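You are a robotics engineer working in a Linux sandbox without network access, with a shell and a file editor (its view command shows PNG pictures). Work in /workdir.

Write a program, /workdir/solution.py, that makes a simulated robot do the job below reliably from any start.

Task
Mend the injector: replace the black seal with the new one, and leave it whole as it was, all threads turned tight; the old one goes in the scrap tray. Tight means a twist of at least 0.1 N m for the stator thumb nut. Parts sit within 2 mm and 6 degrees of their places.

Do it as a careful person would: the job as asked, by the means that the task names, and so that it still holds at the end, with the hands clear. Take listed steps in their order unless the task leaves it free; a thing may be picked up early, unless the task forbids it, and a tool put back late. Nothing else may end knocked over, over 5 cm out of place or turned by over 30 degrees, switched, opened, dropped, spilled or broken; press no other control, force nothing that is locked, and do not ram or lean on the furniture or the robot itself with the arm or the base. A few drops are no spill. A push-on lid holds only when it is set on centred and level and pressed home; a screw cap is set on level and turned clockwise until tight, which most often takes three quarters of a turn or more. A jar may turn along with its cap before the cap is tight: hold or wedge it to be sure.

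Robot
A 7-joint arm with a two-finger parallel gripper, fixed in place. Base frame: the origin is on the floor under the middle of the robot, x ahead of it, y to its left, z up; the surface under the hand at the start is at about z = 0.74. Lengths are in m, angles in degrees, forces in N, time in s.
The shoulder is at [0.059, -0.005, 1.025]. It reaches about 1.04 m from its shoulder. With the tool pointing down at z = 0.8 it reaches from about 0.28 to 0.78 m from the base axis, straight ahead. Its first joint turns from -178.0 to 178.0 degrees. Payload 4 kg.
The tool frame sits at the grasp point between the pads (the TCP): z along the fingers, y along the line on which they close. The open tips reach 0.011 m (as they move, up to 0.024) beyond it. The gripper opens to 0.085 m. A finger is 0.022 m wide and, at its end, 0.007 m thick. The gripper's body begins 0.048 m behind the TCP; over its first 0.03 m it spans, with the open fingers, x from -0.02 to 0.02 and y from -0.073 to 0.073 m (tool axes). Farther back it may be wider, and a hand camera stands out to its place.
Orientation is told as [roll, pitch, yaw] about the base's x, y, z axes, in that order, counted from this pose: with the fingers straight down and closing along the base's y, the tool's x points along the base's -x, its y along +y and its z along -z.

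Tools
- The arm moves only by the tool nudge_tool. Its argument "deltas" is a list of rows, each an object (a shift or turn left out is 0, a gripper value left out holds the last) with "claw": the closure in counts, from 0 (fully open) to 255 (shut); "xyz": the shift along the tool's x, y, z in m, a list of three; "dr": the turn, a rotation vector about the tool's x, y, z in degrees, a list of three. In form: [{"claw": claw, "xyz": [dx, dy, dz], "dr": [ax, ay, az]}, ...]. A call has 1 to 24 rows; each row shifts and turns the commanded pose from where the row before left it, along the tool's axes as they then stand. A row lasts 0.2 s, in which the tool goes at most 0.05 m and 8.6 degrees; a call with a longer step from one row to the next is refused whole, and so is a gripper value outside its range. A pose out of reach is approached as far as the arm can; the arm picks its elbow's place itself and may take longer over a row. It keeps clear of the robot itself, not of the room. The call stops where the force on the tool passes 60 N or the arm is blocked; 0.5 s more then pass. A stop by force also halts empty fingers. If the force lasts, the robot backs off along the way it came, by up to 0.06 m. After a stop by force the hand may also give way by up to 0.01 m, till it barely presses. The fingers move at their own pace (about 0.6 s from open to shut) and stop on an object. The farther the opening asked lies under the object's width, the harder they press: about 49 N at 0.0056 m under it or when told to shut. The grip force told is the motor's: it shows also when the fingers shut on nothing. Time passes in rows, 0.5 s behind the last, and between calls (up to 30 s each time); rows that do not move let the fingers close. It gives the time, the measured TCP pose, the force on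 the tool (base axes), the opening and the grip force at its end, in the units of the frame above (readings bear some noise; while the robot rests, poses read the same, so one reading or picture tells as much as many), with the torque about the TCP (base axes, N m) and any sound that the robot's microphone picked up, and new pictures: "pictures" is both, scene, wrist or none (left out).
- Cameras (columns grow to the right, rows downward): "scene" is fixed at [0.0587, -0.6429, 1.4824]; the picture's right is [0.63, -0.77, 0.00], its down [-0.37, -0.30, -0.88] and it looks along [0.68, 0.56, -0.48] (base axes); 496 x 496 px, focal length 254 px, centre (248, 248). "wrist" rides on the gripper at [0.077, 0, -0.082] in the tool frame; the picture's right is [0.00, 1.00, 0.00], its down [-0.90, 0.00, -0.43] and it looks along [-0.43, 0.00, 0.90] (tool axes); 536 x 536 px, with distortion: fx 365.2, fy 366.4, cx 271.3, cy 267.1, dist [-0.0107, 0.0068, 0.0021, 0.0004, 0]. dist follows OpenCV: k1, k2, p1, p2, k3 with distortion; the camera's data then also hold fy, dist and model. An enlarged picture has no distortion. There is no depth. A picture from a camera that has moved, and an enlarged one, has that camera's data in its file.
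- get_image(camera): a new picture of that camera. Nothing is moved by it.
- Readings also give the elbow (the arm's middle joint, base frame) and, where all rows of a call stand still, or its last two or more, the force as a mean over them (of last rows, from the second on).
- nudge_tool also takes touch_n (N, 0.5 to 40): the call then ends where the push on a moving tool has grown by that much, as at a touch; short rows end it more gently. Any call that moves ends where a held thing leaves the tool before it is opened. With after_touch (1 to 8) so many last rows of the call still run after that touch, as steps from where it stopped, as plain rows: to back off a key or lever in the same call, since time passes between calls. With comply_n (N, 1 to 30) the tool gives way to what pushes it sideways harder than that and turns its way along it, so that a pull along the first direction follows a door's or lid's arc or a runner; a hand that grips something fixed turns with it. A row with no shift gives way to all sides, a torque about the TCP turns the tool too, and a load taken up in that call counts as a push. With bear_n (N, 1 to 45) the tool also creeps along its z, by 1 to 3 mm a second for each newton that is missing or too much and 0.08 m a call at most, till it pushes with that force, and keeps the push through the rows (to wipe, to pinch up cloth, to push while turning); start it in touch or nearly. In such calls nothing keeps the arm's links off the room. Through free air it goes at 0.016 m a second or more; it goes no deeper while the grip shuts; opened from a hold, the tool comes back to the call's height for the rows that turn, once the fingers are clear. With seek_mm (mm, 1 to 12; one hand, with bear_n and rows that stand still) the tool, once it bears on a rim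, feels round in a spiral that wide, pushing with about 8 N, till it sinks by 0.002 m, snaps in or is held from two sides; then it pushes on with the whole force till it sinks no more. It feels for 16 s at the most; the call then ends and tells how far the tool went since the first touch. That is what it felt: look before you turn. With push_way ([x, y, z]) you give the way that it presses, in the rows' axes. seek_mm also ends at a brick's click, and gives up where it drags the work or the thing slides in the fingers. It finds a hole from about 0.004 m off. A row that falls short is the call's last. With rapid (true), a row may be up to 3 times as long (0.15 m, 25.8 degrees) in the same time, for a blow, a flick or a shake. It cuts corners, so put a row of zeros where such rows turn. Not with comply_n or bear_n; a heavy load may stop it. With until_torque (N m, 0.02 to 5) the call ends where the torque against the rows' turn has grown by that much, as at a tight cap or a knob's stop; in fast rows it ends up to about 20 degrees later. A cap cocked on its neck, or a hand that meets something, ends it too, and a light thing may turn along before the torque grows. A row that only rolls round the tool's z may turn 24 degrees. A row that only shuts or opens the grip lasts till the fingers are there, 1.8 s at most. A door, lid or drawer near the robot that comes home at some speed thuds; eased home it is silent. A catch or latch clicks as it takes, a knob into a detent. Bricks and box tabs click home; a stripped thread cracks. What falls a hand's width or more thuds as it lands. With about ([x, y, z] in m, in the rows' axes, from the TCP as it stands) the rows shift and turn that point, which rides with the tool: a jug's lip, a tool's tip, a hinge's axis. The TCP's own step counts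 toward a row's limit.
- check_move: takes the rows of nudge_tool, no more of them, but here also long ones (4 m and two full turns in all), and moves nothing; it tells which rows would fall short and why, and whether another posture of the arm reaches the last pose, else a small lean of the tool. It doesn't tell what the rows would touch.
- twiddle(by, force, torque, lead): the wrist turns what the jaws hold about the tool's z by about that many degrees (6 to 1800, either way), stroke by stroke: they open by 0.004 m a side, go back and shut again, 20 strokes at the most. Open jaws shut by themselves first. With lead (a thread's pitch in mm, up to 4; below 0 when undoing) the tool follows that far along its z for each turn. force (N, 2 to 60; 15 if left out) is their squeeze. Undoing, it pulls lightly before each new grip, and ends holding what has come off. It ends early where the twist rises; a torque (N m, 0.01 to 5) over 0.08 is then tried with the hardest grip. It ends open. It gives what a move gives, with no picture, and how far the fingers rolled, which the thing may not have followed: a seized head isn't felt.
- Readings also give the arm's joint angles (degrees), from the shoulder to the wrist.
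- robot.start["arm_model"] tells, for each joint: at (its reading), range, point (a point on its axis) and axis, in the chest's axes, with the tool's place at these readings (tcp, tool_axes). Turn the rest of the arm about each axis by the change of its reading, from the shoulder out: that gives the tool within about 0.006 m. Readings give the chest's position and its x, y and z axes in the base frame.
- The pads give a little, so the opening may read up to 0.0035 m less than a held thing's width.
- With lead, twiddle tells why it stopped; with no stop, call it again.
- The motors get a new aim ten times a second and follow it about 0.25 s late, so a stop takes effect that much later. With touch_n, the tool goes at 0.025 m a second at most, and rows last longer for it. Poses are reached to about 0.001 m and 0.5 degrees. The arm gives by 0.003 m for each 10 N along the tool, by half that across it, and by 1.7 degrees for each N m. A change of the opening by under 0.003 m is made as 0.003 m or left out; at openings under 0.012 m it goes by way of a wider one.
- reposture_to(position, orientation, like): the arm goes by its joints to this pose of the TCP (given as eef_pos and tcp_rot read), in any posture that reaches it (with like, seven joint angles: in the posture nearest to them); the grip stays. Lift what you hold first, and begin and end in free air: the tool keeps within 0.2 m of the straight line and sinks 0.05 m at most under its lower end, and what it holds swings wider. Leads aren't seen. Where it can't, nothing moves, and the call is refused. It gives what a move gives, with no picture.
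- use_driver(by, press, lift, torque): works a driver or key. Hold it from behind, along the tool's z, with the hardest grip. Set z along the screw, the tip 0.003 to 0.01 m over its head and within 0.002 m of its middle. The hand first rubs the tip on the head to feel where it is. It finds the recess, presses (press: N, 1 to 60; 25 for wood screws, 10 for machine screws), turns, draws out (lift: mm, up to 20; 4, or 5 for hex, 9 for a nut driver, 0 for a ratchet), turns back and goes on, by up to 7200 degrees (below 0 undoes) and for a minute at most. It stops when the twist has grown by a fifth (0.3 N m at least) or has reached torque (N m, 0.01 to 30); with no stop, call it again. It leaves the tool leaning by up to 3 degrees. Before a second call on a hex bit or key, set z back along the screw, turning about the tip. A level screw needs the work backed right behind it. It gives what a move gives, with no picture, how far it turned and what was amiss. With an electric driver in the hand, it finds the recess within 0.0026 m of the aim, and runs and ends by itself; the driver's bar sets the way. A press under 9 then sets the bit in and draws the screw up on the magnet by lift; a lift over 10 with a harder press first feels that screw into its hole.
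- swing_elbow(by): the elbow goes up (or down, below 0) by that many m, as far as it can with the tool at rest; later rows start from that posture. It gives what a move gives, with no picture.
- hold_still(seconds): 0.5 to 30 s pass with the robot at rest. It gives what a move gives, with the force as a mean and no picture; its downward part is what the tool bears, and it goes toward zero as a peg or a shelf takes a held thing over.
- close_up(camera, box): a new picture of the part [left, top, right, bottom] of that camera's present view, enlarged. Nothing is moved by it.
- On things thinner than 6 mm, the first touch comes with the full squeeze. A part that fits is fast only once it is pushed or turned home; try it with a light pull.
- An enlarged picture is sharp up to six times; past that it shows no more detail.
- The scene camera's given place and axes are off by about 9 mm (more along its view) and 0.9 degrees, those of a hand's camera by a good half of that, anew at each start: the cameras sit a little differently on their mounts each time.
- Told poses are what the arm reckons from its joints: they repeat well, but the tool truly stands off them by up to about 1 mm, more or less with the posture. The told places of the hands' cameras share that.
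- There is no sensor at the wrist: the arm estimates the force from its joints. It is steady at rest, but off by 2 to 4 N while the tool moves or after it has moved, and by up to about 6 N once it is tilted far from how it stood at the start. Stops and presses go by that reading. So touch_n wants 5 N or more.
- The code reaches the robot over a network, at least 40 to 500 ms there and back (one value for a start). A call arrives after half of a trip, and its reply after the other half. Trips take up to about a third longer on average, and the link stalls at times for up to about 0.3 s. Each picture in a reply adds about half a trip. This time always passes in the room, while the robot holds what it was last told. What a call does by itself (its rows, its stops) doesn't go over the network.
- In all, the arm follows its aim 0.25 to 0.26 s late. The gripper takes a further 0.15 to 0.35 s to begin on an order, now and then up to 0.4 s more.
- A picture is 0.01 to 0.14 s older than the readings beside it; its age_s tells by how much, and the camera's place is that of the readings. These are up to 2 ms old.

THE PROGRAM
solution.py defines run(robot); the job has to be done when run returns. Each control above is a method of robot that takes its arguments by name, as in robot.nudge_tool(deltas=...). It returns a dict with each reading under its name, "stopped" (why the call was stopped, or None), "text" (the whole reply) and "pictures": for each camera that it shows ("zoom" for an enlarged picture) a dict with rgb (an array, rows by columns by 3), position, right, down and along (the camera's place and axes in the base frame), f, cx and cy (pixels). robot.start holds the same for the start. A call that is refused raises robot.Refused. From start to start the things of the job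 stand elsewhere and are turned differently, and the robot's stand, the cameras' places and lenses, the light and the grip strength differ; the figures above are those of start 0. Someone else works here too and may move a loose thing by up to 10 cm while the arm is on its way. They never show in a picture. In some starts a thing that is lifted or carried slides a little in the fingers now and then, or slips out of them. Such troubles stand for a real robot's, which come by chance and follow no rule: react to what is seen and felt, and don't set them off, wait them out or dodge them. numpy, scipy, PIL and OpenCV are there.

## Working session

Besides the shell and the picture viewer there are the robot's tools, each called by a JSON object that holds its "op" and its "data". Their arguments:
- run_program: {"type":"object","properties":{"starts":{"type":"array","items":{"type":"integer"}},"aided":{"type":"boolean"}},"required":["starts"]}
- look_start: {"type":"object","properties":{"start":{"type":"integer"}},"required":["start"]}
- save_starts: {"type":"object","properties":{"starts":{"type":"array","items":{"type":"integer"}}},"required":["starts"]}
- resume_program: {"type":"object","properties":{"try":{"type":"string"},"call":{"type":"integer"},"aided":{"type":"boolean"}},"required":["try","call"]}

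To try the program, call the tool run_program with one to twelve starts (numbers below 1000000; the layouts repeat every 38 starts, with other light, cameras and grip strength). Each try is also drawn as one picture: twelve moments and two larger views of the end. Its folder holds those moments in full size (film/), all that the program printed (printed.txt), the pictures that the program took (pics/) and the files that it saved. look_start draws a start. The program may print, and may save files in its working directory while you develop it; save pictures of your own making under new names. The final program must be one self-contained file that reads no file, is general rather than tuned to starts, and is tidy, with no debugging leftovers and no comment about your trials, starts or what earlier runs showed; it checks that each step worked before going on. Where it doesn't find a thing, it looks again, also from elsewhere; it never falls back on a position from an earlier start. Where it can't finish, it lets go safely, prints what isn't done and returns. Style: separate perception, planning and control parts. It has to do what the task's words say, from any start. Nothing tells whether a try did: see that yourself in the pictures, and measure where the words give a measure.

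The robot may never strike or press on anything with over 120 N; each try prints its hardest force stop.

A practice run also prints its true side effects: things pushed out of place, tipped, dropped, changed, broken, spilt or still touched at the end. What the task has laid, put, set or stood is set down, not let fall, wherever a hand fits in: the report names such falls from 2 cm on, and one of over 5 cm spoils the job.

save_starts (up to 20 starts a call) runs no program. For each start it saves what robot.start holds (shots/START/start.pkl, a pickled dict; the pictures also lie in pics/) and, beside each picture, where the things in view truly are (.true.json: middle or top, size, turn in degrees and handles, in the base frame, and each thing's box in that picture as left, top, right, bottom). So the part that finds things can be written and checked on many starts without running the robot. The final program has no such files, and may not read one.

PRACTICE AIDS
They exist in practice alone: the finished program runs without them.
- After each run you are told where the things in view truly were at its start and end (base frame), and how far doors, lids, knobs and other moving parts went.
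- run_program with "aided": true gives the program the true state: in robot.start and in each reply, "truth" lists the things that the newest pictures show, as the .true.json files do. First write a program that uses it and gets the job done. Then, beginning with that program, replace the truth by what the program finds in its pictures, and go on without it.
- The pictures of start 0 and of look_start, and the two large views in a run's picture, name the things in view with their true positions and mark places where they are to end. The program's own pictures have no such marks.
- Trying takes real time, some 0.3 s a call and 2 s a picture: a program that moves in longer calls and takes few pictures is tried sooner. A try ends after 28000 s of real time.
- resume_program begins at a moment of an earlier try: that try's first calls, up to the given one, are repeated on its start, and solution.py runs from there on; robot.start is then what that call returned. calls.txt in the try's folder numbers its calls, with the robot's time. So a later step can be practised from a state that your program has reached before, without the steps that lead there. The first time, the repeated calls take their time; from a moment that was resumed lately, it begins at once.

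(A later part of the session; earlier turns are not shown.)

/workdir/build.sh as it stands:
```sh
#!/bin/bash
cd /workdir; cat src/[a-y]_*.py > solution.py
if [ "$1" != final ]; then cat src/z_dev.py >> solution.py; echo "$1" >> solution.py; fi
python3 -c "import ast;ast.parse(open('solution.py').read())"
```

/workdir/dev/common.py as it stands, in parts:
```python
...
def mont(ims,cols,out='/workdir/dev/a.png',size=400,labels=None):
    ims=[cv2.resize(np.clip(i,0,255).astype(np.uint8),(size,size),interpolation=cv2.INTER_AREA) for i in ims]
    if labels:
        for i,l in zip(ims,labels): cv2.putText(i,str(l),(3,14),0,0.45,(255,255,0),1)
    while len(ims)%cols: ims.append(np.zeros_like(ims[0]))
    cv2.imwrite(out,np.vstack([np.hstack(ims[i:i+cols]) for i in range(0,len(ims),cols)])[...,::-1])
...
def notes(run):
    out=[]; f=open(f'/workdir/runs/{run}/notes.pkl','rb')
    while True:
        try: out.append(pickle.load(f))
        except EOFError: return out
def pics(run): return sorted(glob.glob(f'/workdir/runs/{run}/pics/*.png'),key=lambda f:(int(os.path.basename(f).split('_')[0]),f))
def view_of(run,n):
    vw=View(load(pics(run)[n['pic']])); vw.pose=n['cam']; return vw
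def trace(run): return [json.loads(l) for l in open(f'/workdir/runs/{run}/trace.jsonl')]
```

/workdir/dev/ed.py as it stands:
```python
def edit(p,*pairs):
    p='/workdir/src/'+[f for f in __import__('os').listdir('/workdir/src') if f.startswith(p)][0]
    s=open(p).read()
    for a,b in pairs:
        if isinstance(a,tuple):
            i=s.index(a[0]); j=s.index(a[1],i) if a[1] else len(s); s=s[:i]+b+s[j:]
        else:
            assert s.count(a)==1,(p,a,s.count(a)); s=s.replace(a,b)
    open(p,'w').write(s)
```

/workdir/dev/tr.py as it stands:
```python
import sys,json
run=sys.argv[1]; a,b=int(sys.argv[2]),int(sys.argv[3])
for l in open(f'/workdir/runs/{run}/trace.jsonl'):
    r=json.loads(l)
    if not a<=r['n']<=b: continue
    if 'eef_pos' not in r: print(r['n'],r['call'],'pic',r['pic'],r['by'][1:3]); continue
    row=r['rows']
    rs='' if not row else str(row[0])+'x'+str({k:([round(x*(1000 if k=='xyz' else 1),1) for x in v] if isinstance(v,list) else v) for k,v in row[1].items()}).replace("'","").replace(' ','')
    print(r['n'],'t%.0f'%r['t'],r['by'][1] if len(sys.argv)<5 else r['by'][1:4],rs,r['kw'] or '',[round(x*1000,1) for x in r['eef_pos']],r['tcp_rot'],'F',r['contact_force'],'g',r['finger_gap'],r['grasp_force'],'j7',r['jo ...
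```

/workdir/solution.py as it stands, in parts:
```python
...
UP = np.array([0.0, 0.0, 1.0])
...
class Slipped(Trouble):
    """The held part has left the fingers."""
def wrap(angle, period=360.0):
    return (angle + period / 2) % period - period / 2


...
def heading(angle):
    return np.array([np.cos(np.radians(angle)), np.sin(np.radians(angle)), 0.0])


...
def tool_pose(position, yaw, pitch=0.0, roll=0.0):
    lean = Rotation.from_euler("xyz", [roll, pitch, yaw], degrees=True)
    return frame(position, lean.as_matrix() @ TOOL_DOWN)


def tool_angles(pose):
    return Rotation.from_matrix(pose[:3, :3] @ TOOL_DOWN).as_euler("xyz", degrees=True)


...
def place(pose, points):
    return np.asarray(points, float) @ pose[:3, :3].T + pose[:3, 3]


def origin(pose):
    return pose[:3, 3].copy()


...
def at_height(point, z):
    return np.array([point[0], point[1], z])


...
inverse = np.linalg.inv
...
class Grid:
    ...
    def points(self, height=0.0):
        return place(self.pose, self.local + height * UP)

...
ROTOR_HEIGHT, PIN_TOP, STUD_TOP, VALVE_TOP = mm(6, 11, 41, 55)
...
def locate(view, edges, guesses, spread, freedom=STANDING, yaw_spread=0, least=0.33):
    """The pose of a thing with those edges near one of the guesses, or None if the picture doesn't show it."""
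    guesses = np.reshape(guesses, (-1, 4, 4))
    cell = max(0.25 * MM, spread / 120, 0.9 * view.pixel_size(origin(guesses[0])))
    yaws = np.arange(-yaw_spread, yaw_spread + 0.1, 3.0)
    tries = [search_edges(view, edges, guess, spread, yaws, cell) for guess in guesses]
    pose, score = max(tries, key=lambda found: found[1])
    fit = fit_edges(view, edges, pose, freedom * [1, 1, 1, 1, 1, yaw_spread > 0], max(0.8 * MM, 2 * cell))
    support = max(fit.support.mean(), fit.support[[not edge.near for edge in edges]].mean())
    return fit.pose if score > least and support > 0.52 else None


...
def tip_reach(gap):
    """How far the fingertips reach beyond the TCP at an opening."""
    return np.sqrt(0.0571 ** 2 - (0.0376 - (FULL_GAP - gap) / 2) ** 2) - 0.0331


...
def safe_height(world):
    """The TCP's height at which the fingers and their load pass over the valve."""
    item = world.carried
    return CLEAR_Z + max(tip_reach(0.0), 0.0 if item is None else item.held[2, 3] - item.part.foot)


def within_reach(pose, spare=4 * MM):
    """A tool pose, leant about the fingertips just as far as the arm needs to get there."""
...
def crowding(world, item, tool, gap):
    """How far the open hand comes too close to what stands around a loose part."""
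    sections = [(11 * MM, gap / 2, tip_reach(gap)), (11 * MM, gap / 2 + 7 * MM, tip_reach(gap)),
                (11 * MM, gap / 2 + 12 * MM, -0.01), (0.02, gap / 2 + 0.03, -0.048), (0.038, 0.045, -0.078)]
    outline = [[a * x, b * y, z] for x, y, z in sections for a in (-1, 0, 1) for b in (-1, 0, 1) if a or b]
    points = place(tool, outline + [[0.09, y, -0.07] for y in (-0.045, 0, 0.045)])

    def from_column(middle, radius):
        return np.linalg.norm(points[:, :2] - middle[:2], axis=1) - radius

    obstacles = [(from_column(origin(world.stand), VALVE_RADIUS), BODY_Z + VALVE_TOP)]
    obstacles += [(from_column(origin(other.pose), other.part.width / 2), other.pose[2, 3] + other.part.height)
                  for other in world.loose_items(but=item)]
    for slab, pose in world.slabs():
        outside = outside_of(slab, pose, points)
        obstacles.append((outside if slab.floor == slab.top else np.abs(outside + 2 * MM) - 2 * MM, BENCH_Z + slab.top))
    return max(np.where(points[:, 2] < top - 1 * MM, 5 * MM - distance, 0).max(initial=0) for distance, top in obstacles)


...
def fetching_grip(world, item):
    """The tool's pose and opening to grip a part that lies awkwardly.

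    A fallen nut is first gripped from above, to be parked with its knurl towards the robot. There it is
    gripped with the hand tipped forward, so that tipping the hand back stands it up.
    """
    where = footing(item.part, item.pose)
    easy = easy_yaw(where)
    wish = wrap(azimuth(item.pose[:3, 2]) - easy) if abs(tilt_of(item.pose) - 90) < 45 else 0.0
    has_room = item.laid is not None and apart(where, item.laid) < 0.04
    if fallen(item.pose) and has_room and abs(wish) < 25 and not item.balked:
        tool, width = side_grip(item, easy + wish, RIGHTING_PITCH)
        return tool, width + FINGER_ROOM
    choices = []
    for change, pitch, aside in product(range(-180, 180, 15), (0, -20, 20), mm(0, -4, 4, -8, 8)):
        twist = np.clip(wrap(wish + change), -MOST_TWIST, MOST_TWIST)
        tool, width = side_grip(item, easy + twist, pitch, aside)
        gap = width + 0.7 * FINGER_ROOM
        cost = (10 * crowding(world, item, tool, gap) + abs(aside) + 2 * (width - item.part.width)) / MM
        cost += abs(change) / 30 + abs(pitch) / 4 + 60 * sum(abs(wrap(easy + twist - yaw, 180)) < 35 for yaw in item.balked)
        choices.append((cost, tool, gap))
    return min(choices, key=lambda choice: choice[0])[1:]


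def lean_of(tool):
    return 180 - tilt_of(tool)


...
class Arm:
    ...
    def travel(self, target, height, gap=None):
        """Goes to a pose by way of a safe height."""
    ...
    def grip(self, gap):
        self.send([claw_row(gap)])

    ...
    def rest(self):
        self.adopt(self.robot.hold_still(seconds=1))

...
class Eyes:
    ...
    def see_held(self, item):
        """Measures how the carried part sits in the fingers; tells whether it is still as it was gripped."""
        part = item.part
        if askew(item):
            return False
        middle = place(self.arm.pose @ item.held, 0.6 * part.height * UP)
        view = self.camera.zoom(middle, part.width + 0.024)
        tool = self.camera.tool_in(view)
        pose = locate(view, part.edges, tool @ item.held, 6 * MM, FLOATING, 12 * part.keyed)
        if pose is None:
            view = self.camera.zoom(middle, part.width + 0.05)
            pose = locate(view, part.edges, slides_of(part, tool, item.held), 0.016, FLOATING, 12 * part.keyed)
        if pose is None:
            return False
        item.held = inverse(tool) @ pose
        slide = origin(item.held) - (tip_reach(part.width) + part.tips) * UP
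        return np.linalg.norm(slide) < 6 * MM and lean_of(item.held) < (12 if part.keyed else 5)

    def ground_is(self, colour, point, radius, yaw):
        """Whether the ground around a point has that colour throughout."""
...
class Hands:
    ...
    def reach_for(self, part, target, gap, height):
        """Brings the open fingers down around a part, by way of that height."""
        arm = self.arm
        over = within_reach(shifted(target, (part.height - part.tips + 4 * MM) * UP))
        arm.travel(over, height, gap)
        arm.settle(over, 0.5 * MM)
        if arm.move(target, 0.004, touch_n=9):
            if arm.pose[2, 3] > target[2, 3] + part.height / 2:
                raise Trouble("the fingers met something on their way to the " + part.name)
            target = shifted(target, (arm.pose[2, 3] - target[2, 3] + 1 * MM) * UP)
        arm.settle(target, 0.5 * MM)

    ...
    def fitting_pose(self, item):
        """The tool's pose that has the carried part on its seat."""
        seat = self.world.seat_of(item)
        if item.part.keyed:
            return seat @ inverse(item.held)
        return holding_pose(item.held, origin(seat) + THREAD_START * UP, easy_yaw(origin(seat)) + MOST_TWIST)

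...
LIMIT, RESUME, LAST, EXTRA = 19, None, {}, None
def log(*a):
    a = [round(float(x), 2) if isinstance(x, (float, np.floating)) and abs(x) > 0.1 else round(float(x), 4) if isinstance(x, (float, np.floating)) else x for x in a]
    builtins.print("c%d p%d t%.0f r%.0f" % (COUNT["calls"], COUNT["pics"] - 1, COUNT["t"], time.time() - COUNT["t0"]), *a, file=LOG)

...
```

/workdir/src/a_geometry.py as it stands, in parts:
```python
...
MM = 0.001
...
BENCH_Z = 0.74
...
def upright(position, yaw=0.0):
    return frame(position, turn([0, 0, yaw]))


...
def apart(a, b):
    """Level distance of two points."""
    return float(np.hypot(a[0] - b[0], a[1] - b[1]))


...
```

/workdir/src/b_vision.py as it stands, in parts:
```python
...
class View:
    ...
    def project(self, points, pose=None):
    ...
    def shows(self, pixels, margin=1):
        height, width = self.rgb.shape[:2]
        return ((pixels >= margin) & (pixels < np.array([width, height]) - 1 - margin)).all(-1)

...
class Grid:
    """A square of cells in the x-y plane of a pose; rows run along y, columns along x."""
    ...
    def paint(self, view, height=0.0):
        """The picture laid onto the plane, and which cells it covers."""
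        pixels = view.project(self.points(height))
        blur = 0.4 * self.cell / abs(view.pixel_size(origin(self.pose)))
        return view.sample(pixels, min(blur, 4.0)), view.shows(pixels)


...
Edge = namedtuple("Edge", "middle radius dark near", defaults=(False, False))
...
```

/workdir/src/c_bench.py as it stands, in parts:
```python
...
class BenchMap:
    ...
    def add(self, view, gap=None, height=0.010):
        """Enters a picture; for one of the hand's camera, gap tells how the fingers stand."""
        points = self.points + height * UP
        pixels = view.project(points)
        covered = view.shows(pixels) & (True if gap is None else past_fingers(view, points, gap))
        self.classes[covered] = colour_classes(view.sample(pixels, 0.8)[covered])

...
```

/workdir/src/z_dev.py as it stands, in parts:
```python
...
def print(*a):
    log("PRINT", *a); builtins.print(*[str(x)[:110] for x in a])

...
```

View /workdir/dev/a.png

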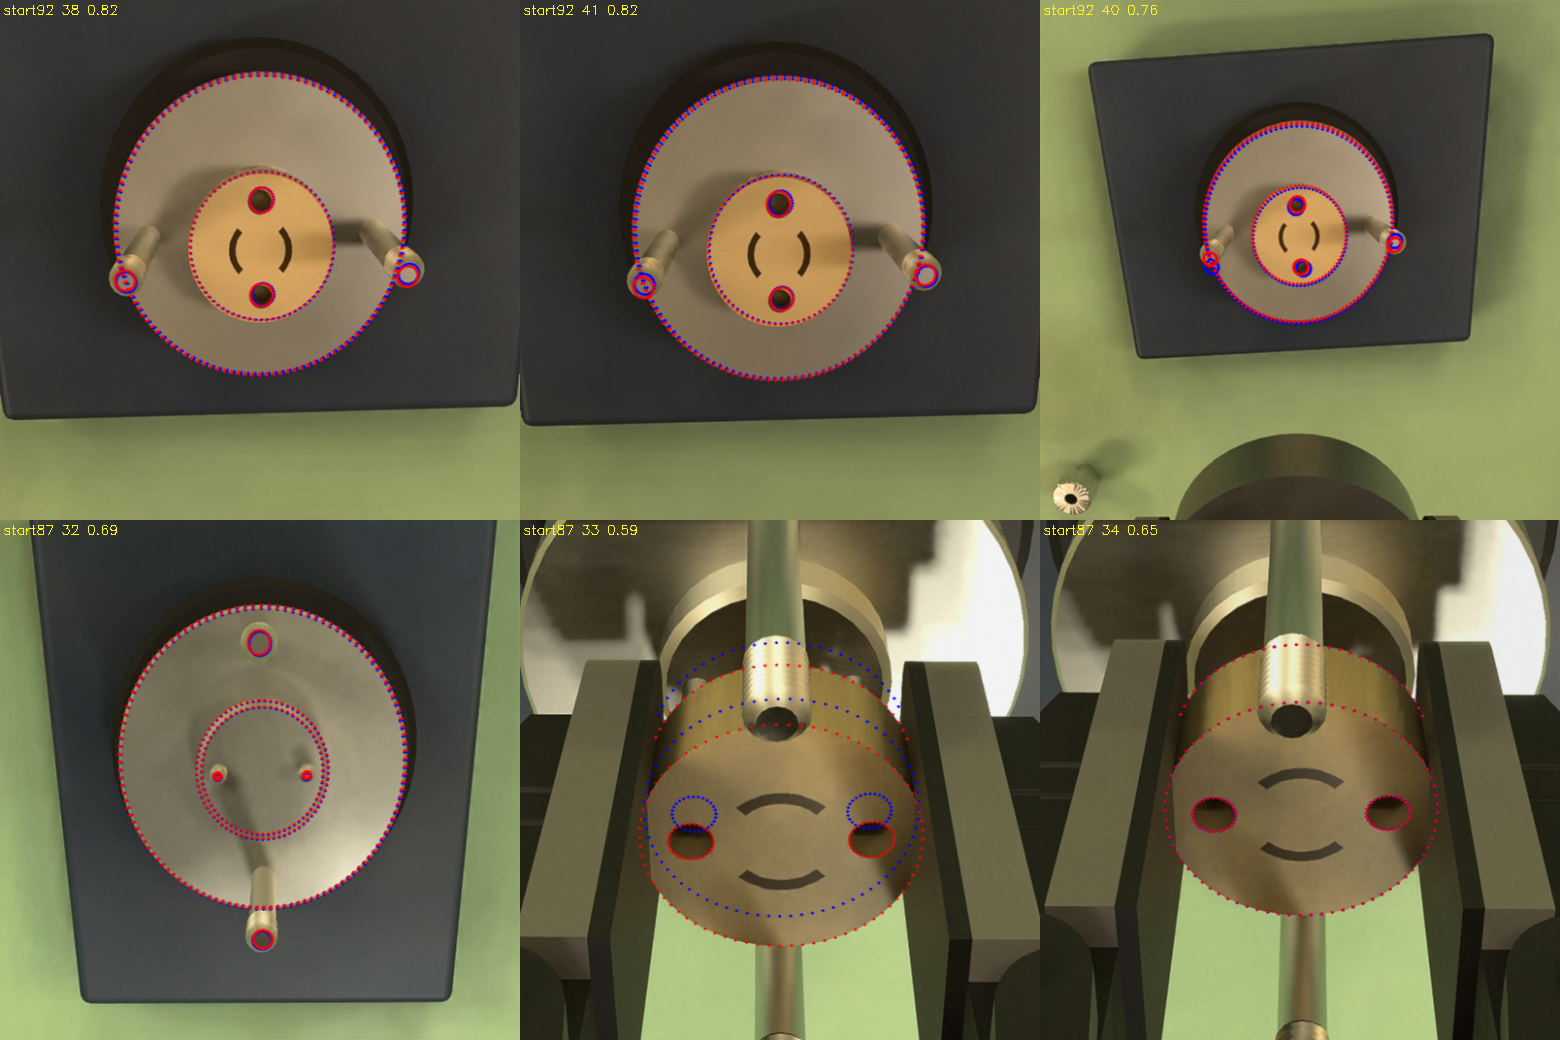

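```bash
cd /workdir; cat > dev/stats.py <<'EOF'
exec(open('dev/common.py').read())
from collections import defaultdict
D=defaultdict(list)
for run in sorted(os.listdir('runs')):
    if run[:3] not in sys.argv[1:]: continue
    for n in notes(run):
        e=[Edge(*x) for x in n['edges']]; s=n['support']; sup=max(s.mean(),s[[not x.near for x in e]].mean())
        key=(n['by'][0],len(e),round(max(x.radius for x in e)/MM,1))
        D[key].append((n['score'],sup,n['ok'],run,n['pic']))
for k in sorted(D):
    ok=[x for x in D[k] if x[2]]; no=[x for x in D[k] if not x[2]]
    s=''
    if ok: s+='ok %d score %.2f/%.2f sup %.2f/%.2f '%(len(ok),min(x[0] for x in ok),np.median([x[0] for x in ok]),min(x[1] for x in ok),np.median([x[1] for x in ok]))
    if no: b=max(no); s+='| no %d top %.2f sup %.2f %s p%d'%(len(no),b[0],b[1],b[3],b[4])
    print(k,s)
EOF
python3 dev/stats.py 015 017
```

```text
('calibrate', 8, 27.5) ok 80 score 0.35/0.83 sup 0.91/0.96 
('locate_stand', 4, 27.5) ok 38 score 0.76/0.84 sup 0.58/0.79 
('locate_stand', 7, 27.5) ok 41 score 0.76/0.82 sup 0.52/0.73 | no 1 top 0.82 sup 0.51 017_start92 p38
('locate_stand', 8, 27.5) ok 136 score 0.60/0.82 sup 0.74/0.86 
('see_at', 3, 5.5) ok 1 score 0.93/0.93 sup 1.00/1.00 | no 290 top 0.63 sup 0.50 015_start74 p252
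('see_at', 3, 8.5) | no 290 top 0.59 sup 0.28 015_start74 p62
('see_at', 9, 27.5) ok 3 score 0.83/0.85 sup 0.93/0.96 
('see_held', 3, 8.5) ok 152 score 0.41/0.58 sup 0.66/0.76 | no 2 top 0.26 sup 0.28 017_start74 p12
('see_held', 4, 12.5) ok 85 score 0.58/0.71 sup 0.78/0.87 
('see_held', 5, 27.5) ok 78 score 0.30/0.77 sup 0.77/0.83 | no 5 top 0.44 sup 0.37 015_start59 p23
('see_held', 9, 27.5) ok 76 score 0.69/0.73 sup 0.59/0.66 
('see_loose', 3, 5.5) ok 3 score 0.84/0.86 sup 0.92/0.96 | no 90 top 0.39 sup 0.43 017_start78 p52
('see_loose', 3, 8.5) ok 77 score 0.71/0.75 sup 0.60/0.72 | no 13 top 0.36 sup 0.56 017_start74 p67
('see_loose', 4, 12.5) ok 40 score 0.89/0.90 sup 0.98/1.00 
('see_loose', 5, 27.5) ok 42 score 0.90/0.93 sup 0.76/0.92 
('see_loose', 9, 27.5) ok 45 score 0.80/0.87 sup 0.78/0.96 | no 6 top 0.14 sup 0.15 017_start78 p43
('sits', 2, 27.5) ok 19 score 0.87/0.89 sup 0.92/0.96 
('sits', 3, 12.5) ok 19 score 0.85/0.87 sup 0.98/1.00 
('sits', 6, 27.5) ok 20 score 0.82/0.84 sup 0.94/0.97 
```

```bash
cd /workdir; cat > dev/e1.py <<'EOF'
exec(open('dev/ed.py').read())
edit('d_',
('''    return fit.pose if score > least and support > 0.52 else None
''','''    return fit.pose if (score > least and support > 0.52) or score > 0.72 or support > 0.88 else None
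'''))
edit('g_',
('''        slide = origin(item.held) - (tip_reach(part.width) + part.tips) * UP
        return np.linalg.norm(slide) < 6 * MM and lean_of(item.held) < (12 if part.keyed else 5)
''','''        slide = origin(item.held) - (tip_reach(part.width) + part.tips) * UP
        return (np.linalg.norm(slide) < 6 * MM and part.tips + slide[2] > -ROTOR_HEIGHT
                and lean_of(item.held) < (12 if part.keyed else 5))
'''))
edit('h_',('part.height / 2:','part.height / 3:'))
EOF
python3 dev/e1.py; ./build.sh final; cat > dev/lint.py <<'EOF'
import ast,re,collections
s=open('/workdir/solution.py').read(); t=ast.parse(s)
defs=[];uses=collections.Counter()
for n in ast.walk(t):
    if isinstance(n,(ast.FunctionDef,ast.ClassDef)): defs.append(n.name)
    elif isinstance(n,ast.Name):
        (uses.update([n.id]) if isinstance(n.ctx,ast.Load) else defs.append(n.id))
    elif isinstance(n,ast.Attribute):
        (uses.update([n.attr]) if isinstance(n.ctx,ast.Load) else defs.append(n.attr))
    elif isinstance(n,(ast.Import,ast.ImportFrom)): defs+= [a.asname or a.name for a in n.names]
print('unused',sorted({d for d in defs if not uses[d]}))
for f in ast.walk(t):
    if isinstance(f,ast.FunctionDef):
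        loads={n.id for n in ast.walk(f) if isinstance(n,ast.Name) and isinstance(n.ctx,ast.Load)}
        st={n.id for n in ast.walk(f) if isinstance(n,ast.Name) and isinstance(n.ctx,ast.Store)}|{a.arg for a in f.args.args}
        if st-loads-{'_'}: print(f.name,st-loads-{'_'})
print('long',[(i+1,len(l)) for i,l in enumerate(s.split('\n')) if len(l)>120], len(s.split('\n')))
EOF
python3 dev/lint.py
```

```text
unused ['_', '__init__']
long [(778, 121), (828, 124)] 1642
```

```bash
cd /workdir; sed -n '778p;828p' solution.py; cat > dev/e1.py <<'EOF'
exec(open('dev/ed.py').read())
edit('e_',
('''    return max(np.where(points[:, 2] < top - 1 * MM, 5 * MM - distance, 0).max(initial=0) for distance, top in obstacles)
''','''    return max((5 * MM - distance[points[:, 2] < top - 1 * MM]).max(initial=0) for distance, top in obstacles)
'''),
('''        cost += abs(change) / 30 + abs(pitch) / 4 + 60 * sum(abs(wrap(easy + twist - yaw, 180)) < 35 for yaw in item.balked)
''','''        cost += 60 * sum(abs(wrap(easy + twist - yaw, 180)) < 35 for yaw in item.balked)
        cost += abs(change) / 30 + abs(pitch) / 4
'''))
EOF
python3 dev/e1.py; cat > dev/x2.py <<'EOF'
ATTEMPTS = 4
RNG = []
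def _inject(name):
    inner = getattr(Hands, name)
    def call(self, item, *a):
        if not RNG: RNG.append(np.random.default_rng(int(abs(self.arm.robot.start["pictures"]["scene"]["position"][0]) * 1e6) + SEED))
        key = ("dropped", item.part.name, name == "insert")
        if key not in LAST and item.part.keyed:
            LAST[key] = 1
            r, az, go = RNG[0].uniform(0.004, 0.06), RNG[0].uniform(0, 360), RNG[0].uniform() < CHANCE
            if go:
                arm = self.arm
                yaw = tool_angles(self.fitting_pose(item))[2] + RNG[0].uniform(-25, 25)
                arm.travel(within_reach(tool_pose(at_height(origin(self.world.stand) + r * heading(az), safe_height(self.world)), yaw)), safe_height(self.world))
                arm.grip(item.part.width + 0.012); arm.grip(0.0)
                things = arm.robot.get_image(camera="scene")["truth"]; arm.rest(); things = things + arm.robot.get_image(camera="wrist")["truth"]
                t = [t for t in things if t["name"] == item.part.name][-1:]
                log("DROP", item.part.name, "r %.0f" % (r / MM), [(place(inverse(self.world.stand), x["centre"]) / MM, x["tilt"]) for x in t])
                raise Slipped("dropped " + item.part.name)
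        return inner(self, item, *a)
    setattr(Hands, name, call)
for _n in ("park", "lay_in_tray", "insert"): _inject(_n)
EOF
./build.sh "$(cat dev/x2.py; echo 'SEED, CHANCE, LIMIT = 1, 0.6, 9')"
```

```text
    return max(np.where(points[:, 2] < top - 1 * MM, 5 * MM - distance, 0).max(initial=0) for distance, top in obstacles)
        cost += abs(change) / 30 + abs(pitch) / 4 + 60 * sum(abs(wrap(easy + twist - yaw, 180)) < 35 for yaw in item.balked)
```

{"op": "run_program", "data": {"starts": [0,2,4,6,8,9,11,13], "aided": true}}

```text
start 0: the program ran to its end; ended at 879 s after 398 calls; force stops 0; side effects: none; picture: runs/018_start0/film.png
truly, at the start (base frame, m): valve stand middle [0.618, -0.107, 0.791], turned -52.0 degrees; stator ring middle [0.618, -0.107, 0.811], turned -52.0 degrees; stator head middle [0.618, -0.107, 0.827], turned -52.0 degrees; stator thumb nut middle [0.605, -0.091, 0.846], turned -52.0 degrees; stator thumb nut middle [0.631, -0.124, 0.846], turned -52.0 degrees; scrap top [0.534, 0.093, 0.744], turned -164.0 degrees
truly, at the end (base frame, m): valve stand middle [0.618, -0.107, 0.791], turned -52.0 degrees; stator ring middle [0.744, -0.202, 0.749], turned -170.0 degrees; stator head middle [0.51, -0.305, 0.75], turned -75.0 degrees; stator thumb nut middle [0.492, -0.196, 0.751], turned 45.0 degrees; stator thumb nut middle [0.484, -0.04, 0.751], turned 64.0 degrees; black seal middle [0.618, -0.107, 0.812], turned -52.0 degrees; scrap top [0.534, 0.093, 0.744], turned -164.0 degrees; scrap tray middle [0.534, 0.093, 0.754], turned -164.0 degrees
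Trouble: dropped stator ring
Trouble: the stator ring is not to be seen
Trouble: the stator ring is not to be seen
Trouble: the stator ring is not to be seen
Not done: take off the stator ring; lay the black seal in the scrap tray; put on the new seal; put on the stat

start 2: the program ran to its end; ended at 875 s after 595 calls; force stops 0; side effects: none; picture: runs/018_start2/film.png
truly, at the start (base frame, m): valve stand middle [0.626, 0.189, 0.791], turned -50.0 degrees; stator ring middle [0.626, 0.189, 0.811], turned -50.0 degrees; stator head middle [0.626, 0.189, 0.827], turned -50.0 degrees; stator thumb nut middle [0.613, 0.205, 0.846], turned -50.0 degrees; stator thumb nut middle [0.639, 0.173, 0.846], turned -50.0 degrees; scrap top [0.531, 0.405, 0.744], turned 179.0 degrees; scrap tray middle [0.531, 0.405, 0.754], turned 179.0 degrees
truly, at the end (base frame, m): valve stand middle [0.626, 0.189, 0.791], turned -50.0 degrees; stator ring middle [0.604, 0.038, 0.749], turned -65.0 degrees; stator head middle [0.476, 0.182, 0.75], turned -39.0 degrees; stator thumb nut middle [0.504, 0.278, 0.751], turned 42.0 degrees; scrap top [0.532, 0.407, 0.744], turned 179.0 degrees
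Trouble: a part slipped from the fingers
Trouble: a part slipped from the fingers
Trouble: dropped new seal
Trouble: the new seal is not to be seen
Trouble: the new seal is not to be seen
Trouble: the new seal is not to be seen
Not done: put on the new seal; put on the stator ring; put on the stator head

start 4: the program ran to its end; ended at 497 s after 229 calls; force stops 0; side effects: none; picture: runs/018_start4/film.png
truly, at the start (base frame, m): valve stand middle [0.226, 0.603, 0.791], turned -51.0 degrees; new seal middle [-0.134, 0.532, 0.759], turned -25.0 degrees; stator ring middle [0.226, 0.603, 0.811], turned -51.0 degrees; stator head middle [0.226, 0.603, 0.827], turned -51.0 degrees; stator thumb nut middle [0.213, 0.619, 0.846], turned -51.0 degrees; stator thumb nut middle [0.239, 0.587, 0.846], turned -51.0 degrees; scrap top [0.004, 0.503, 0.744], turned -3.0 degrees; scrap tray middle [0.004, 0.503, 0.754], turned -3.0 degrees; seal board middle [-0.134, 0.532, 0.747], turned -25.0 degrees
truly, at the end (base frame, m): valve stand middle [0.226, 0.601, 0.791], turned -51.0 degrees; new seal middle [-0.134, 0.532, 0.759], turned -25.0 degrees; stator ring middle [0.417, 0.583, 0.749], turned 180.0 degrees; stator head middle [0.363, 0.518, 0.75], turned -97.0 degrees; stator thumb nut middle [-0.05, 0.62, 0.751], turned 110.0 degrees; stator thumb nut middle [0.133, 0.487, 0.751], turned 61.0 degrees; black seal middle [0.226, 0.601, 0.812], turned -51.0 degrees; scrap top [0.004, 0.503, 0.744], turned -3.0 degrees; scrap tray middle [0.004, 0.503, 0.754], turned -3.0 degrees
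Trouble: dropped stator head
Trouble: a part slipped from the fingers
Trouble: the stator ring sticks
Trouble: dropped stator ring
Trouble: the valve had to be found again
Trouble: the valve had to be found again
Not done: take off the stator ring; lay the black seal in the scrap tray; put on the new seal; put on the stat

start 6: the program ran to its end; ended at 1216 s after 454 calls; force stops 0; side effects: none; picture: runs/018_start6/film.png
truly, at the start (base frame, m): valve stand middle [0.518, 0.266, 0.791], turned -61.0 degrees; new seal middle [0.272, 0.52, 0.759], turned -45.0 degrees; stator ring middle [0.518, 0.266, 0.811], turned -61.0 degrees; stator head middle [0.518, 0.266, 0.827], turned -61.0 degrees; stator thumb nut middle [0.508, 0.284, 0.846], turned -61.0 degrees; stator thumb nut middle [0.529, 0.248, 0.846], turned -61.0 degrees; scrap top [0.47, 0.454, 0.744], turned 37.0 degrees; seal board middle [0.272, 0.52, 0.747], turned -45.0 degrees
truly, at the end (base frame, m): valve stand middle [0.518, 0.266, 0.791], turned -61.0 degrees; new seal middle [0.272, 0.52, 0.759], turned -45.0 degrees; stator ring middle [0.518, 0.266, 0.811], turned -61.0 degrees; stator head middle [0.617, 0.419, 0.75], turned -163.0 degrees; stator thumb nut middle [0.601, 0.14, 0.751], turned -4.0 degrees; stator thumb nut middle [0.398, 0.356, 0.751], turned 55.0 degrees; black seal middle [0.518, 0.266, 0.812], turned -61.0 degrees; scrap top [0.47, 0.454, 0.744], turned 37.0 degrees; scrap tray middle [0.47, 0.454, 0.754], turned 37.0 degrees
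Trouble: dropped stator head
Trouble: the stator head is not to be seen
Trouble: the stator head is not to be seen
Trouble: the stator head is not to be seen
Not done: take off the stator head; take off the stator ring; lay the black seal in the scrap tray; put on the

start 8: the program ran to its end; ended at 1009 s after 398 calls; force stops 0; side effects: none; picture: runs/018_start8/film.png
truly, at the start (base frame, m): valve stand middle [0.586, 0.348, 0.791], turned -9.0 degrees; new seal middle [0.233, 0.569, 0.759], turned -35.0 degrees; stator ring middle [0.586, 0.348, 0.811], turned -9.0 degrees; stator head middle [0.586, 0.348, 0.827], turned -9.0 degrees; stator thumb nut middle [0.566, 0.351, 0.846], turned -9.0 degrees; stator thumb nut middle [0.607, 0.344, 0.846], turned -9.0 degrees; scrap top [0.363, 0.479, 0.744], turned -53.0 degrees; seal board middle [0.233, 0.569, 0.747], turned -35.0 degrees; scrap tray middle [0.363, 0.479, 0.754], turned -53.0 degrees
truly, at the end (base frame, m): 
Trouble: dropped stator head
Trouble: the stator head is not to be seen
Trouble: the stator head is not to be seen
Trouble: the stator head is not to be seen
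Not done: take off the stator head; take off the stator ring; lay the black seal in the scrap tray; put on the

start 9: the program ran to its end; ended at 1313 s after 640 calls; force stops 0; side effects: none; picture: runs/018_start9/film.png
truly, at the start (base frame, m): valve stand middle [0.649, 0.239, 0.791], turned -84.0 degrees; new seal middle [0.436, 0.53, 0.759], turned -29.0 degrees; stator ring middle [0.649, 0.239, 0.811], turned -84.0 degrees; stator head middle [0.649, 0.239, 0.827], turned -84.0 degrees; stator thumb nut middle [0.647, 0.26, 0.846], turned -84.0 degrees; stator thumb nut middle [0.652, 0.218, 0.846], turned -84.0 degrees; scrap top [0.539, 0.454, 0.744], turned -128.0 degrees; seal board middle [0.436, 0.53, 0.747], turned -29.0 degrees
truly, at the end (base frame, m): valve stand middle [0.649, 0.239, 0.791], turned -84.0 degrees; stator ring middle [0.65, 0.239, 0.811], turned -84.0 degrees; stator head middle [0.669, 0.113, 0.75], turned 110.0 degrees; stator thumb nut middle [0.525, 0.323, 0.751], turned 13.0 degrees; scrap top [0.541, 0.453, 0.744], turned -128.0 degrees
Trouble: dropped stator ring
Trouble: the stator ring did not go on
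Trouble: dropped stator head
Trouble: the stator head is not to be seen
Trouble: the stator head is not to be seen
Trouble: the stator head is not to be seen
Not done: put on the stator head

start 11: the program ran to its end; ended at 849 s after 455 calls; force stops 0; side effects: none; picture: runs/018_start11/film.png
truly, at the start (base frame, m): valve stand middle [0.635, 0.309, 0.791], turned -78.0 degrees; new seal middle [0.235, 0.544, 0.759], turned -73.0 degrees; stator ring middle [0.635, 0.309, 0.811], turned -78.0 degrees; stator head middle [0.635, 0.309, 0.827], turned -78.0 degrees; scrap top [0.392, 0.457, 0.744], turned -23.0 degrees
truly, at the end (base frame, m): valve stand middle [0.635, 0.309, 0.791], turned -78.0 degrees; new seal middle [0.635, 0.309, 0.812], turned -78.0 degrees; stator ring middle [0.516, 0.415, 0.749], turned -64.0 degrees; stator head middle [0.509, 0.23, 0.75], turned -79.0 degrees; stator thumb nut middle [0.484, 0.333, 0.751], turned 16.0 degrees; stator thumb nut middle [0.624, 0.158, 0.751], turned -6.0 degrees; black seal middle [0.395, 0.455, 0.748], turned 52.0 degrees; scrap top [0.392, 0.458, 0.744], turned -23.0 degrees; scrap tray middle [0.392, 0.458, 0.754], turned -23.0 degrees; seal board middle [0.235, 0.544, 0.747], turned -73.0 degrees
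Trouble: dropped black seal
Trouble: the fingers missed the black seal
Trouble: dropped stator ring
Trouble: the stator ring did not go on
Trouble: a part slipped from the fingers
Trouble: the stator ring did not go on
Not done: put on the stator ring; put on the stator head

start 13: the program ran to its end; ended at 824 s after 401 calls; force stops 0; side effects: none; picture: runs/018_start13/film.png
truly, at the start (base frame, m): valve stand middle [0.53, 0.16, 0.791], turned -112.0 degrees; new seal middle [0.306, 0.543, 0.759], turned -15.0 degrees; stator ring middle [0.53, 0.16, 0.811], turned -112.0 degrees; stator head middle [0.53, 0.16, 0.827], turned -112.0 degrees; scrap top [0.446, 0.409, 0.744], turned 36.0 degrees
truly, at the end (base frame, m): valve stand middle [0.53, 0.159, 0.791], turned -112.0 degrees; new seal middle [0.306, 0.543, 0.759], turned -15.0 degrees; stator ring middle [0.52, 0.14, 0.817], turned -100.0 degrees; stator head middle [0.418, 0.258, 0.75], turned -94.0 degrees; black seal middle [0.53, 0.16, 0.812], turned -112.0 degrees; scrap top [0.446, 0.409, 0.744], turned 36.0 degrees
Trouble: dropped stator ring
Trouble: the stator ring is not to be seen
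Trouble: the stator ring is not to be seen
Trouble: the stator ring is not to be seen
Not done: take off the stator ring; lay the black seal in the scrap tray; put on the new seal; put on the stat
```

```bash
cd /workdir; cat > dev/drops.py <<'EOF'
exec(open('dev/common.py').read())
import re
for run in sorted(glob.glob('runs/%s_*'%sys.argv[1])):
    run=run[5:]; tr=trace(run); L=open(f'runs/{run}/log.txt').read().split('\n')
    for i,l in enumerate(L):
        if 'DROP' in l:
            c=int(l.split()[0][1:]); name=' '.join(l.split()[5:7]); r=l.split()[8]
            st=[t for x in tr for t in (x.get('truth') or []) if t['name']=='valve stand'][0]; S=upright(at_height(st['centre'],BENCH_Z),st['yaw'])
            t=[t for x in tr[c-1:c+40] for t in (x.get('truth') or []) if t['name']==name][:1]
            nxt=[re.sub(r'.*PRINT (Trouble: )?','',x)[:34] for x in L[i+1:] if 'PRINT' in x][1:3]
            print(run[4:],'c%d'%c,name,'r',r,[(place(inverse(S),x['centre']).__truediv__(MM).round().astype(int).tolist(),x['tilt']) for x in t],nxt)
EOF
python3 dev/drops.py 018
```

```text
start0 c144 stator ring r 52 [([152, 41, 9], 180)] ['the stator ring is not to be seen', 'the stator ring is not to be seen']
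start11 c146 black seal r 26 [([8, 175, 4], 180)] ['the fingers missed the black seal', 'dropped stator ring']
start11 c286 stator ring r 38 [([-53, -94, 9], 180)] ['the stator ring did not go on', 'a part slipped from the fingers']
start13 c153 stator ring r 27 [([22, -2, 77], 38)] ['the stator ring is not to be seen', 'the stator ring is not to be seen']
start2 c246 new seal r 19 [([-736, -184, 12], 90)] ['the new seal is not to be seen', 'the new seal is not to be seen']
start4 c115 stator head r 31 [([-141, -150, 10], 0)] ['a part slipped from the fingers', 'the stator ring sticks']
start4 c204 stator ring r 39 [([136, 136, 9], 180)] ['the valve had to be found again', 'the valve had to be found again']
start6 c117 stator head r 17 [([-86, 161, 10], 180)] ['the stator head is not to be seen', 'the stator head is not to be seen']
start8 c119 stator head r 29 [] ['the stator head is not to be seen', 'the stator head is not to be seen']
start9 c239 stator ring r 28 [([-142, 122, 9], 0)] ['the stator ring did not go on', 'dropped stator head']
start9 c350 stator head r 56 [([127, 7, 10], 180)] ['the stator head is not to be seen', 'the stator head is not to be seen']
```

```bash
cd /workdir; cat > dev/slips.py <<'EOF'
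exec(open('dev/common.py').read())
for run in sorted(os.listdir('runs')):
    if run[:3]<'013' or not os.path.exists(f'runs/{run}/trace.jsonl'): continue
    tr=trace(run); st=[t for x in tr for t in (x.get('truth') or []) if t['name']=='valve stand']
    for i,r in enumerate(tr):
        if 'left the tool' in (r.get('stopped') or ''):
            prev=[x for x in tr[:i] if 'finger_gap' in x][-1]
            print(run,r['n'],r['by'][2:6],'gap',prev['finger_gap'],'z',r['eef_pos'][2],'r %.0f'%(apart(r['eef_pos'],st[0]['centre'])/MM) if st else '')
EOF
python3 dev/slips.py; cat > dev/inv.py <<'EOF'
exec(open('dev/common.py').read())
out=[]
for run in sorted(glob.glob('runs/018_*')):
    run=run[5:]; P=pics(run); best={}
    for n in notes(run):
        for t in n['truth']:
            if t.get('tilt',0)>170 and 'nut' not in t['name']:
                c=np.array(t['centre']); 
                if 'zoom' not in P[n['pic']] or n['by'][0]=='see_held': continue
                k=(t['name'],tuple(c.round(2))); d=np.linalg.norm(origin(n['cam'])-c)
                best.setdefault(k,{})[n['pic']]=(d,n,t)
    for k,b in best.items():
        c=0
        for d,n,t in sorted(b.values(),key=lambda x:x[0]):
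            vw=view_of(run,n)
            if vw.shows(vw.project(np.array(t['centre'])),60):
                out.append((run,n,t)); c+=1
                if c==4: break
pickle.dump(out,open('dev/inv.pkl','wb'))
seen=set(); ims=[];lab=[]
for run,n,t in out:
    k=(run,t['name'])
    if k in seen: continue
    seen.add(k); vw=view_of(run,n); c=np.array(t['centre']); g=Grid(upright(c+t['size'][2]/2*UP),t['size'][0]*0.7,t['size'][0]/300)
    ims.append(g.paint(vw)[0]); lab.append('%s p%d %s %.0f'%(run[4:],n['pic'],t['name'],np.linalg.norm(origin(n['cam'])-c)/MM))
mont(ims,3,size=420,labels=lab); print(len(out))
EOF
python3 dev/inv.py
```

```text
013_start47 112 ['travel', 'set_down', 'park', 'take_off'] gap 0.0168 z 0.8963 r 150
013_start48 230 ['rise', 'draw_up', 'pick_up', 'take'] gap 0.0547 z 0.8432 r 136
015_start74 46 ['travel', 'hover', 'ground_is', 'park'] gap 0.0164 z 0.8971 r 208
017_start74 103 ['rise', 'draw_up', 'grasp', 'lift_off'] gap 0.0548 z 0.8706 r 1
017_start92 265 ['rise', 'draw_up', 'grasp', 'pick_up'] gap 0.0548 z 0.8983 r 152
018_start11 391 ['travel', 'hover', 'view_valve', 'see_valve'] gap 0.0548 z 0.8968 r 137
018_start2 104 ['travel', 'hover', 'ground_is', 'park'] gap 0.0549 z 0.8983 r 140
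018_start2 149 ['rise', 'draw_up', 'grasp', 'pick_up'] gap 0.0549 z 0.8418 r 157
018_start4 142 ['rise', 'draw_up', 'grasp', 'pick_up'] gap 0.0547 z 0.8986 r 206
25
```

View /workdir/dev/a.png

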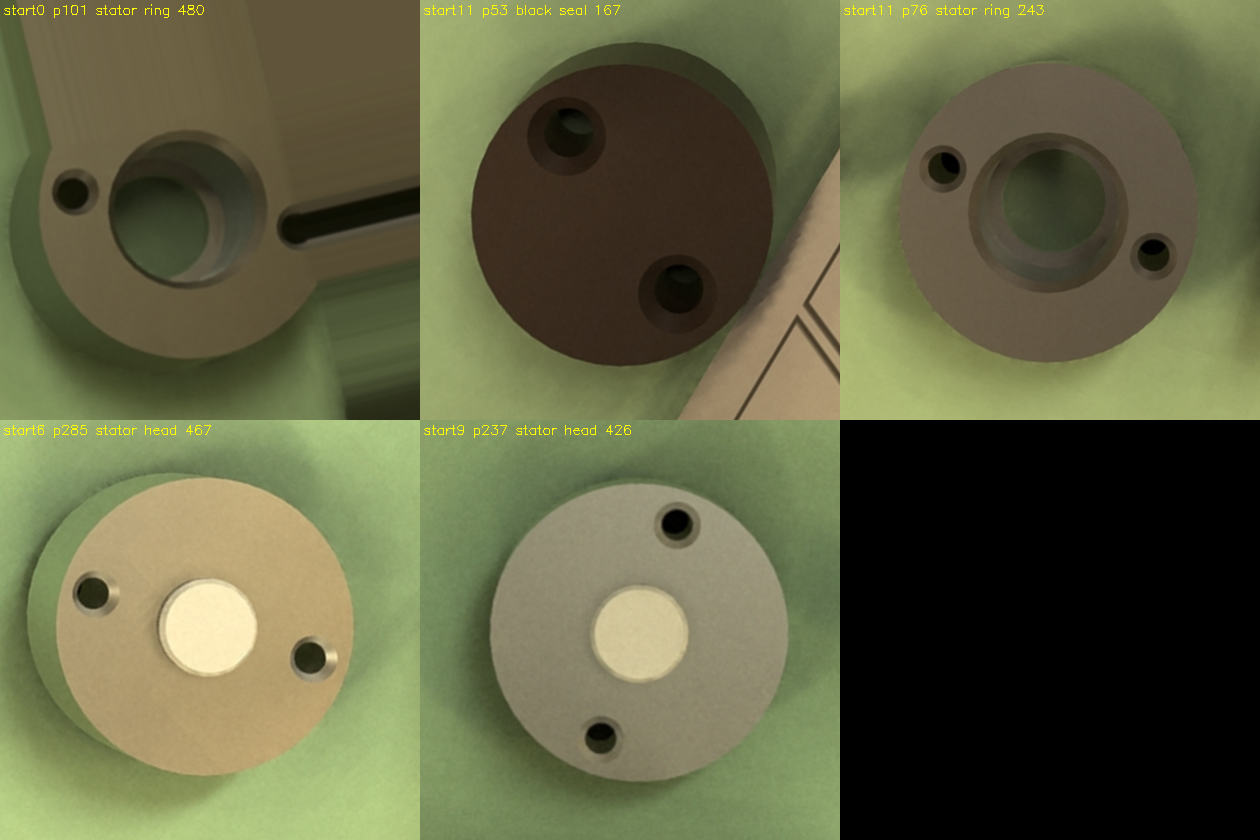

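```bash
cd /workdir; f() { grep -v "see_at .* NONE\|ground_is True\|RAISED\|draw_up .* True\| recover\|see_held .* True\|=== step" runs/$1/log.txt | awk -v a=$2 -v b=$3 '{c=substr($1,2)+0} c>=a&&c<=b' | sed -E 's/ t[0-9]+ r[0-9]+ +/ /; s/ +/ /g; s/\[ /[/g; s/ \]/]/g; s/thumb nut/nut/; s/array//g; s/stator //' | cut -c1-125; }; f 018_start4 163 230; echo; f 018_start11 150 200 | head -8; echo;  f 018_start9 250 300 | head -9; python3 dev/tr.py 018_start4 172 182 | cut -c1-170 | grep -v close_up
```

```text
c167 p36 set_down head [363.93 518.61 743.] tilt 0 az -0
c170 p37 locate_stand see_valve ok 0.77 [1. 0.97 0.33 0.27] d [0.41 0.38 0.] yaw -0.7 tilt 0.0
c170 p37 see_valve [226.14 602.87 802.11] -50.6
c178 p37 draw_up ring False
c178 p37 PRINT Trouble: the ring sticks
c183 p38 locate_stand see_valve ok 0.82 [1. 0.97 0.19 0.28] d [1.21 -1.44 0.] yaw -0.2 tilt 0.0
c183 p38 see_valve [226.05 600.72 802.11] -50.71
c198 p39 see_held draw_up ok 0.89 [0.95 0.88 0.75 0.45 0.97] d [0.44 -0.18 -0.17] yaw -0.6 tilt 0.0
c198 p39 lift_off ring held [-0.17 0.18 22.96] lean 0.3
c204 p41 DROP ring r 39 [(([134.63, 136.57, -53.11]), 180)]
c204 p41 PRINT Trouble: dropped ring
c209 p42 sits see_on_valve ok 0.67 [0.82 0.25] d [0.5 1.84 2.51] yaw -6.0 tilt 2.7
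c209 p42 sits ring True
c209 p42 find ring [262.89 593.67 762.] tilt 0 az -0
c211 p43 locate_stand see_valve NONE 0.65 [0.49 0.06 0.5 1.] d [0.03 0.18 0.] yaw -0.0 tilt 0.0
c214 p44 find_slab valve's plate [228. 602. 740.]
c216 p45 locate_stand see_valve ok 0.65 [0.65 0.13 1. 1.] d [-0.4 -1.96 0.] yaw -0.7 tilt 0.0
c216 p45 PRINT Trouble: the valve had to be found again
c220 p46 locate_stand see_valve NONE 0.65 [0.45 0.07 0.56 1.] d [-0. 0.13 0.] yaw 0.0 tilt 0.0
c223 p47 find_slab valve's plate [228. 602. 740.]
c225 p48 locate_stand see_valve ok 0.66 [0.63 0.13 1. 1.] d [-0.42 -2.07 0.] yaw -0.7 tilt 0.0
c225 p48 PRINT Trouble: the valve had to be found again
c229 p48 PRINT Not done: take off the ring; lay the black seal in the scrap tray; put on the new seal; put on the stator ring

c151 p29 sits see_on_valve NONE 0.26 [0.25 0.36 0.48] d [-0.32 2.65 -2.95] yaw -5.3 tilt 6.5
c151 p29 sits black seal False
c152 p30 see_on_valve find NONE 0.35 [0.55 0.46 0.5 0.18] d [-0.77 2.8 -1.55] yaw -13.4 tilt 3.0
c162 p38 see_at find ok 0.83 [1. 0.39 0.7 0.57] d [-9.02 -6.86 -0.67] yaw 61.4 tilt 0.0
c169 p45 see_at find ok 0.82 [0.71 0.71 0.87 0.5] d [16.89 18.22 -1.75] yaw -28.4 tilt 0.0
c175 p51 see_at find ok 0.8 [1. 1. 0.32 0.13] d [-2.6 -4.67 -0.61] yaw 61.3 tilt 0.0
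c178 p52 see_loose see_closely ok 0.78 [0.98 0.33 1. 1.] d [3.01 1.18 1.74] yaw 1.0 tilt 0.0
c178 p52 find black seal [806.78 338.06 740.74] tilt 0 az 0

c253 p49 see_at find ok 0.73 [0.13 0.97 1. 1. 0.13] d [0.8 -6.26 -0.67] yaw -14.4 tilt 0.0
c264 p60 see_at find ok 0.89 [1. 0.88 1. 0.57 0.95] d [-3.7 2.92 0.23] yaw 53.4 tilt 0.0
c267 p61 see_loose see_closely ok 0.93 [1. 0.88 1. 1. 0.] d [-1.59 0.17 0.13] yaw -0.5 tilt 0.0
c267 p61 find ring [754.27 393.08 740.13] tilt 0 az 0
c270 p62 see_loose pick_up ok 0.95 [1. 0.93 0.39 0.79 0.41] d [0.09 -0.75 -0.07] yaw 0.6 tilt 0.0
c278 p63 see_held draw_up ok 0.8 [0.97 0.92 0.86 0.62 1.] d [-0.18 0.45 -0.54] yaw -1.4 tilt 0.2
c278 p63 see_held ring False held [-1.13 -2.04 27.51] lean 12.9
c278 p63 pick_up ring held [-1.13 -2.04 27.51] lean 12.9
c280 p64 locate_stand see_valve ok 0.81 [1. 1. 0.94 0.39 0.67 0.7 0.5] d [0.33 -1.09 0.] yaw 0.3 tilt 0.0
172 t422 move 3x{xyz:[0.0,0.0,17.8],dr:[-0.0,-0.0,-0.0]} {'touch_n': 12} [225.8, 602.7, 842.3] [0.0, 0.0, -140.8] F [-0.8, 0.0, 0.4] g 0.0691 0.1 j7 -45.6  
173 t423 move 1x{xyz:[0.2,0.1,-0.7],dr:[-0.0,-0.0,-0.0]}  [225.5, 603.0, 844.1] [0.0, 0.0, -140.7] F [0.0, -0.2, -0.1] g 0.0691 0.1 j7 -45.6  
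174 t424 move 1x{xyz:[0.2,0.3,0.4],dr:[0.0,0.0,0.0]}  [226.4, 602.8, 844.0] [0.0, 0.0, -140.7] F [-0.1, -0.5, -0.2] g 0.0691 0.1 j7 -45.5  
175 t426 move 5x{xyz:[-0.1,-0.1,3.9],dr:[-0.0,-0.0,-0.0]} {'touch_n': 9} [226.0, 602.4, 823.9] [0.0, -0.1, -140.7] F [-0.7, -0.9, -0.5] g 0.0691 0.0 j7 -45.8  
176 t428 grip 1x{claw:255}  [225.9, 602.8, 824.3] [0.0, -0.1, -140.8] F [-0.4, 0.2, 0.7] g 0.0547 46.5 j7 -45.8  
177 t430 move 12x{xyz:[0.0,0.0,-3.8],dr:[0.0,-0.0,-0.0]} {'touch_n': 15} [225.9, 600.9, 844.8] [0.2, -0.2, -140.9] F [-0.7, -4.6, -0.5] g 0.0463 46.6 j7 -45.4 stopped in 
178 t432 move 6x{xyz:[0.0,-0.0,3.4],dr:[0.0,-0.0,-0.0]} {'touch_n': 20} [226.2, 601.1, 844.0] [0.0, -0.2, -140.9] F [-0.3, -3.4, -0.7] g 0.0463 47.0 j7 -45.4 stopped in r
179 t434 recover  {'seconds': 1} [226.2, 601.2, 844.0] [0.1, -0.2, -140.9] F [0.0, -6.4, -0.6] g 0.0463 46.2 j7 -45.3  
180 t436 grip 1x{claw:86}  [226.3, 601.3, 844.2] [0.1, -0.2, -140.9] F [-0.1, -0.4, -0.5] g 0.0559 0.1 j7 -45.3  
181 t438 move 6x{xyz:[-0.0,0.0,-8.8],dr:[-0.0,-0.0,-0.0]} {'touch_n': 15} [226.1, 602.8, 897.5] [0.0, -0.2, -140.9] F [1.1, -0.4, -1.1] g 0.0559 0.1 j7 -44.2  
182 t440 move 2x{xyz:[-27.2,-1.1,0.1],dr:[0.0,0.1,-0.2],claw:48}  [183.1, 569.2, 896.9] [-0.3, 0.2, -140.4] F [-0.3, -0.6, -0.7] g 0.0691 0.1 j7 -48.6  
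```

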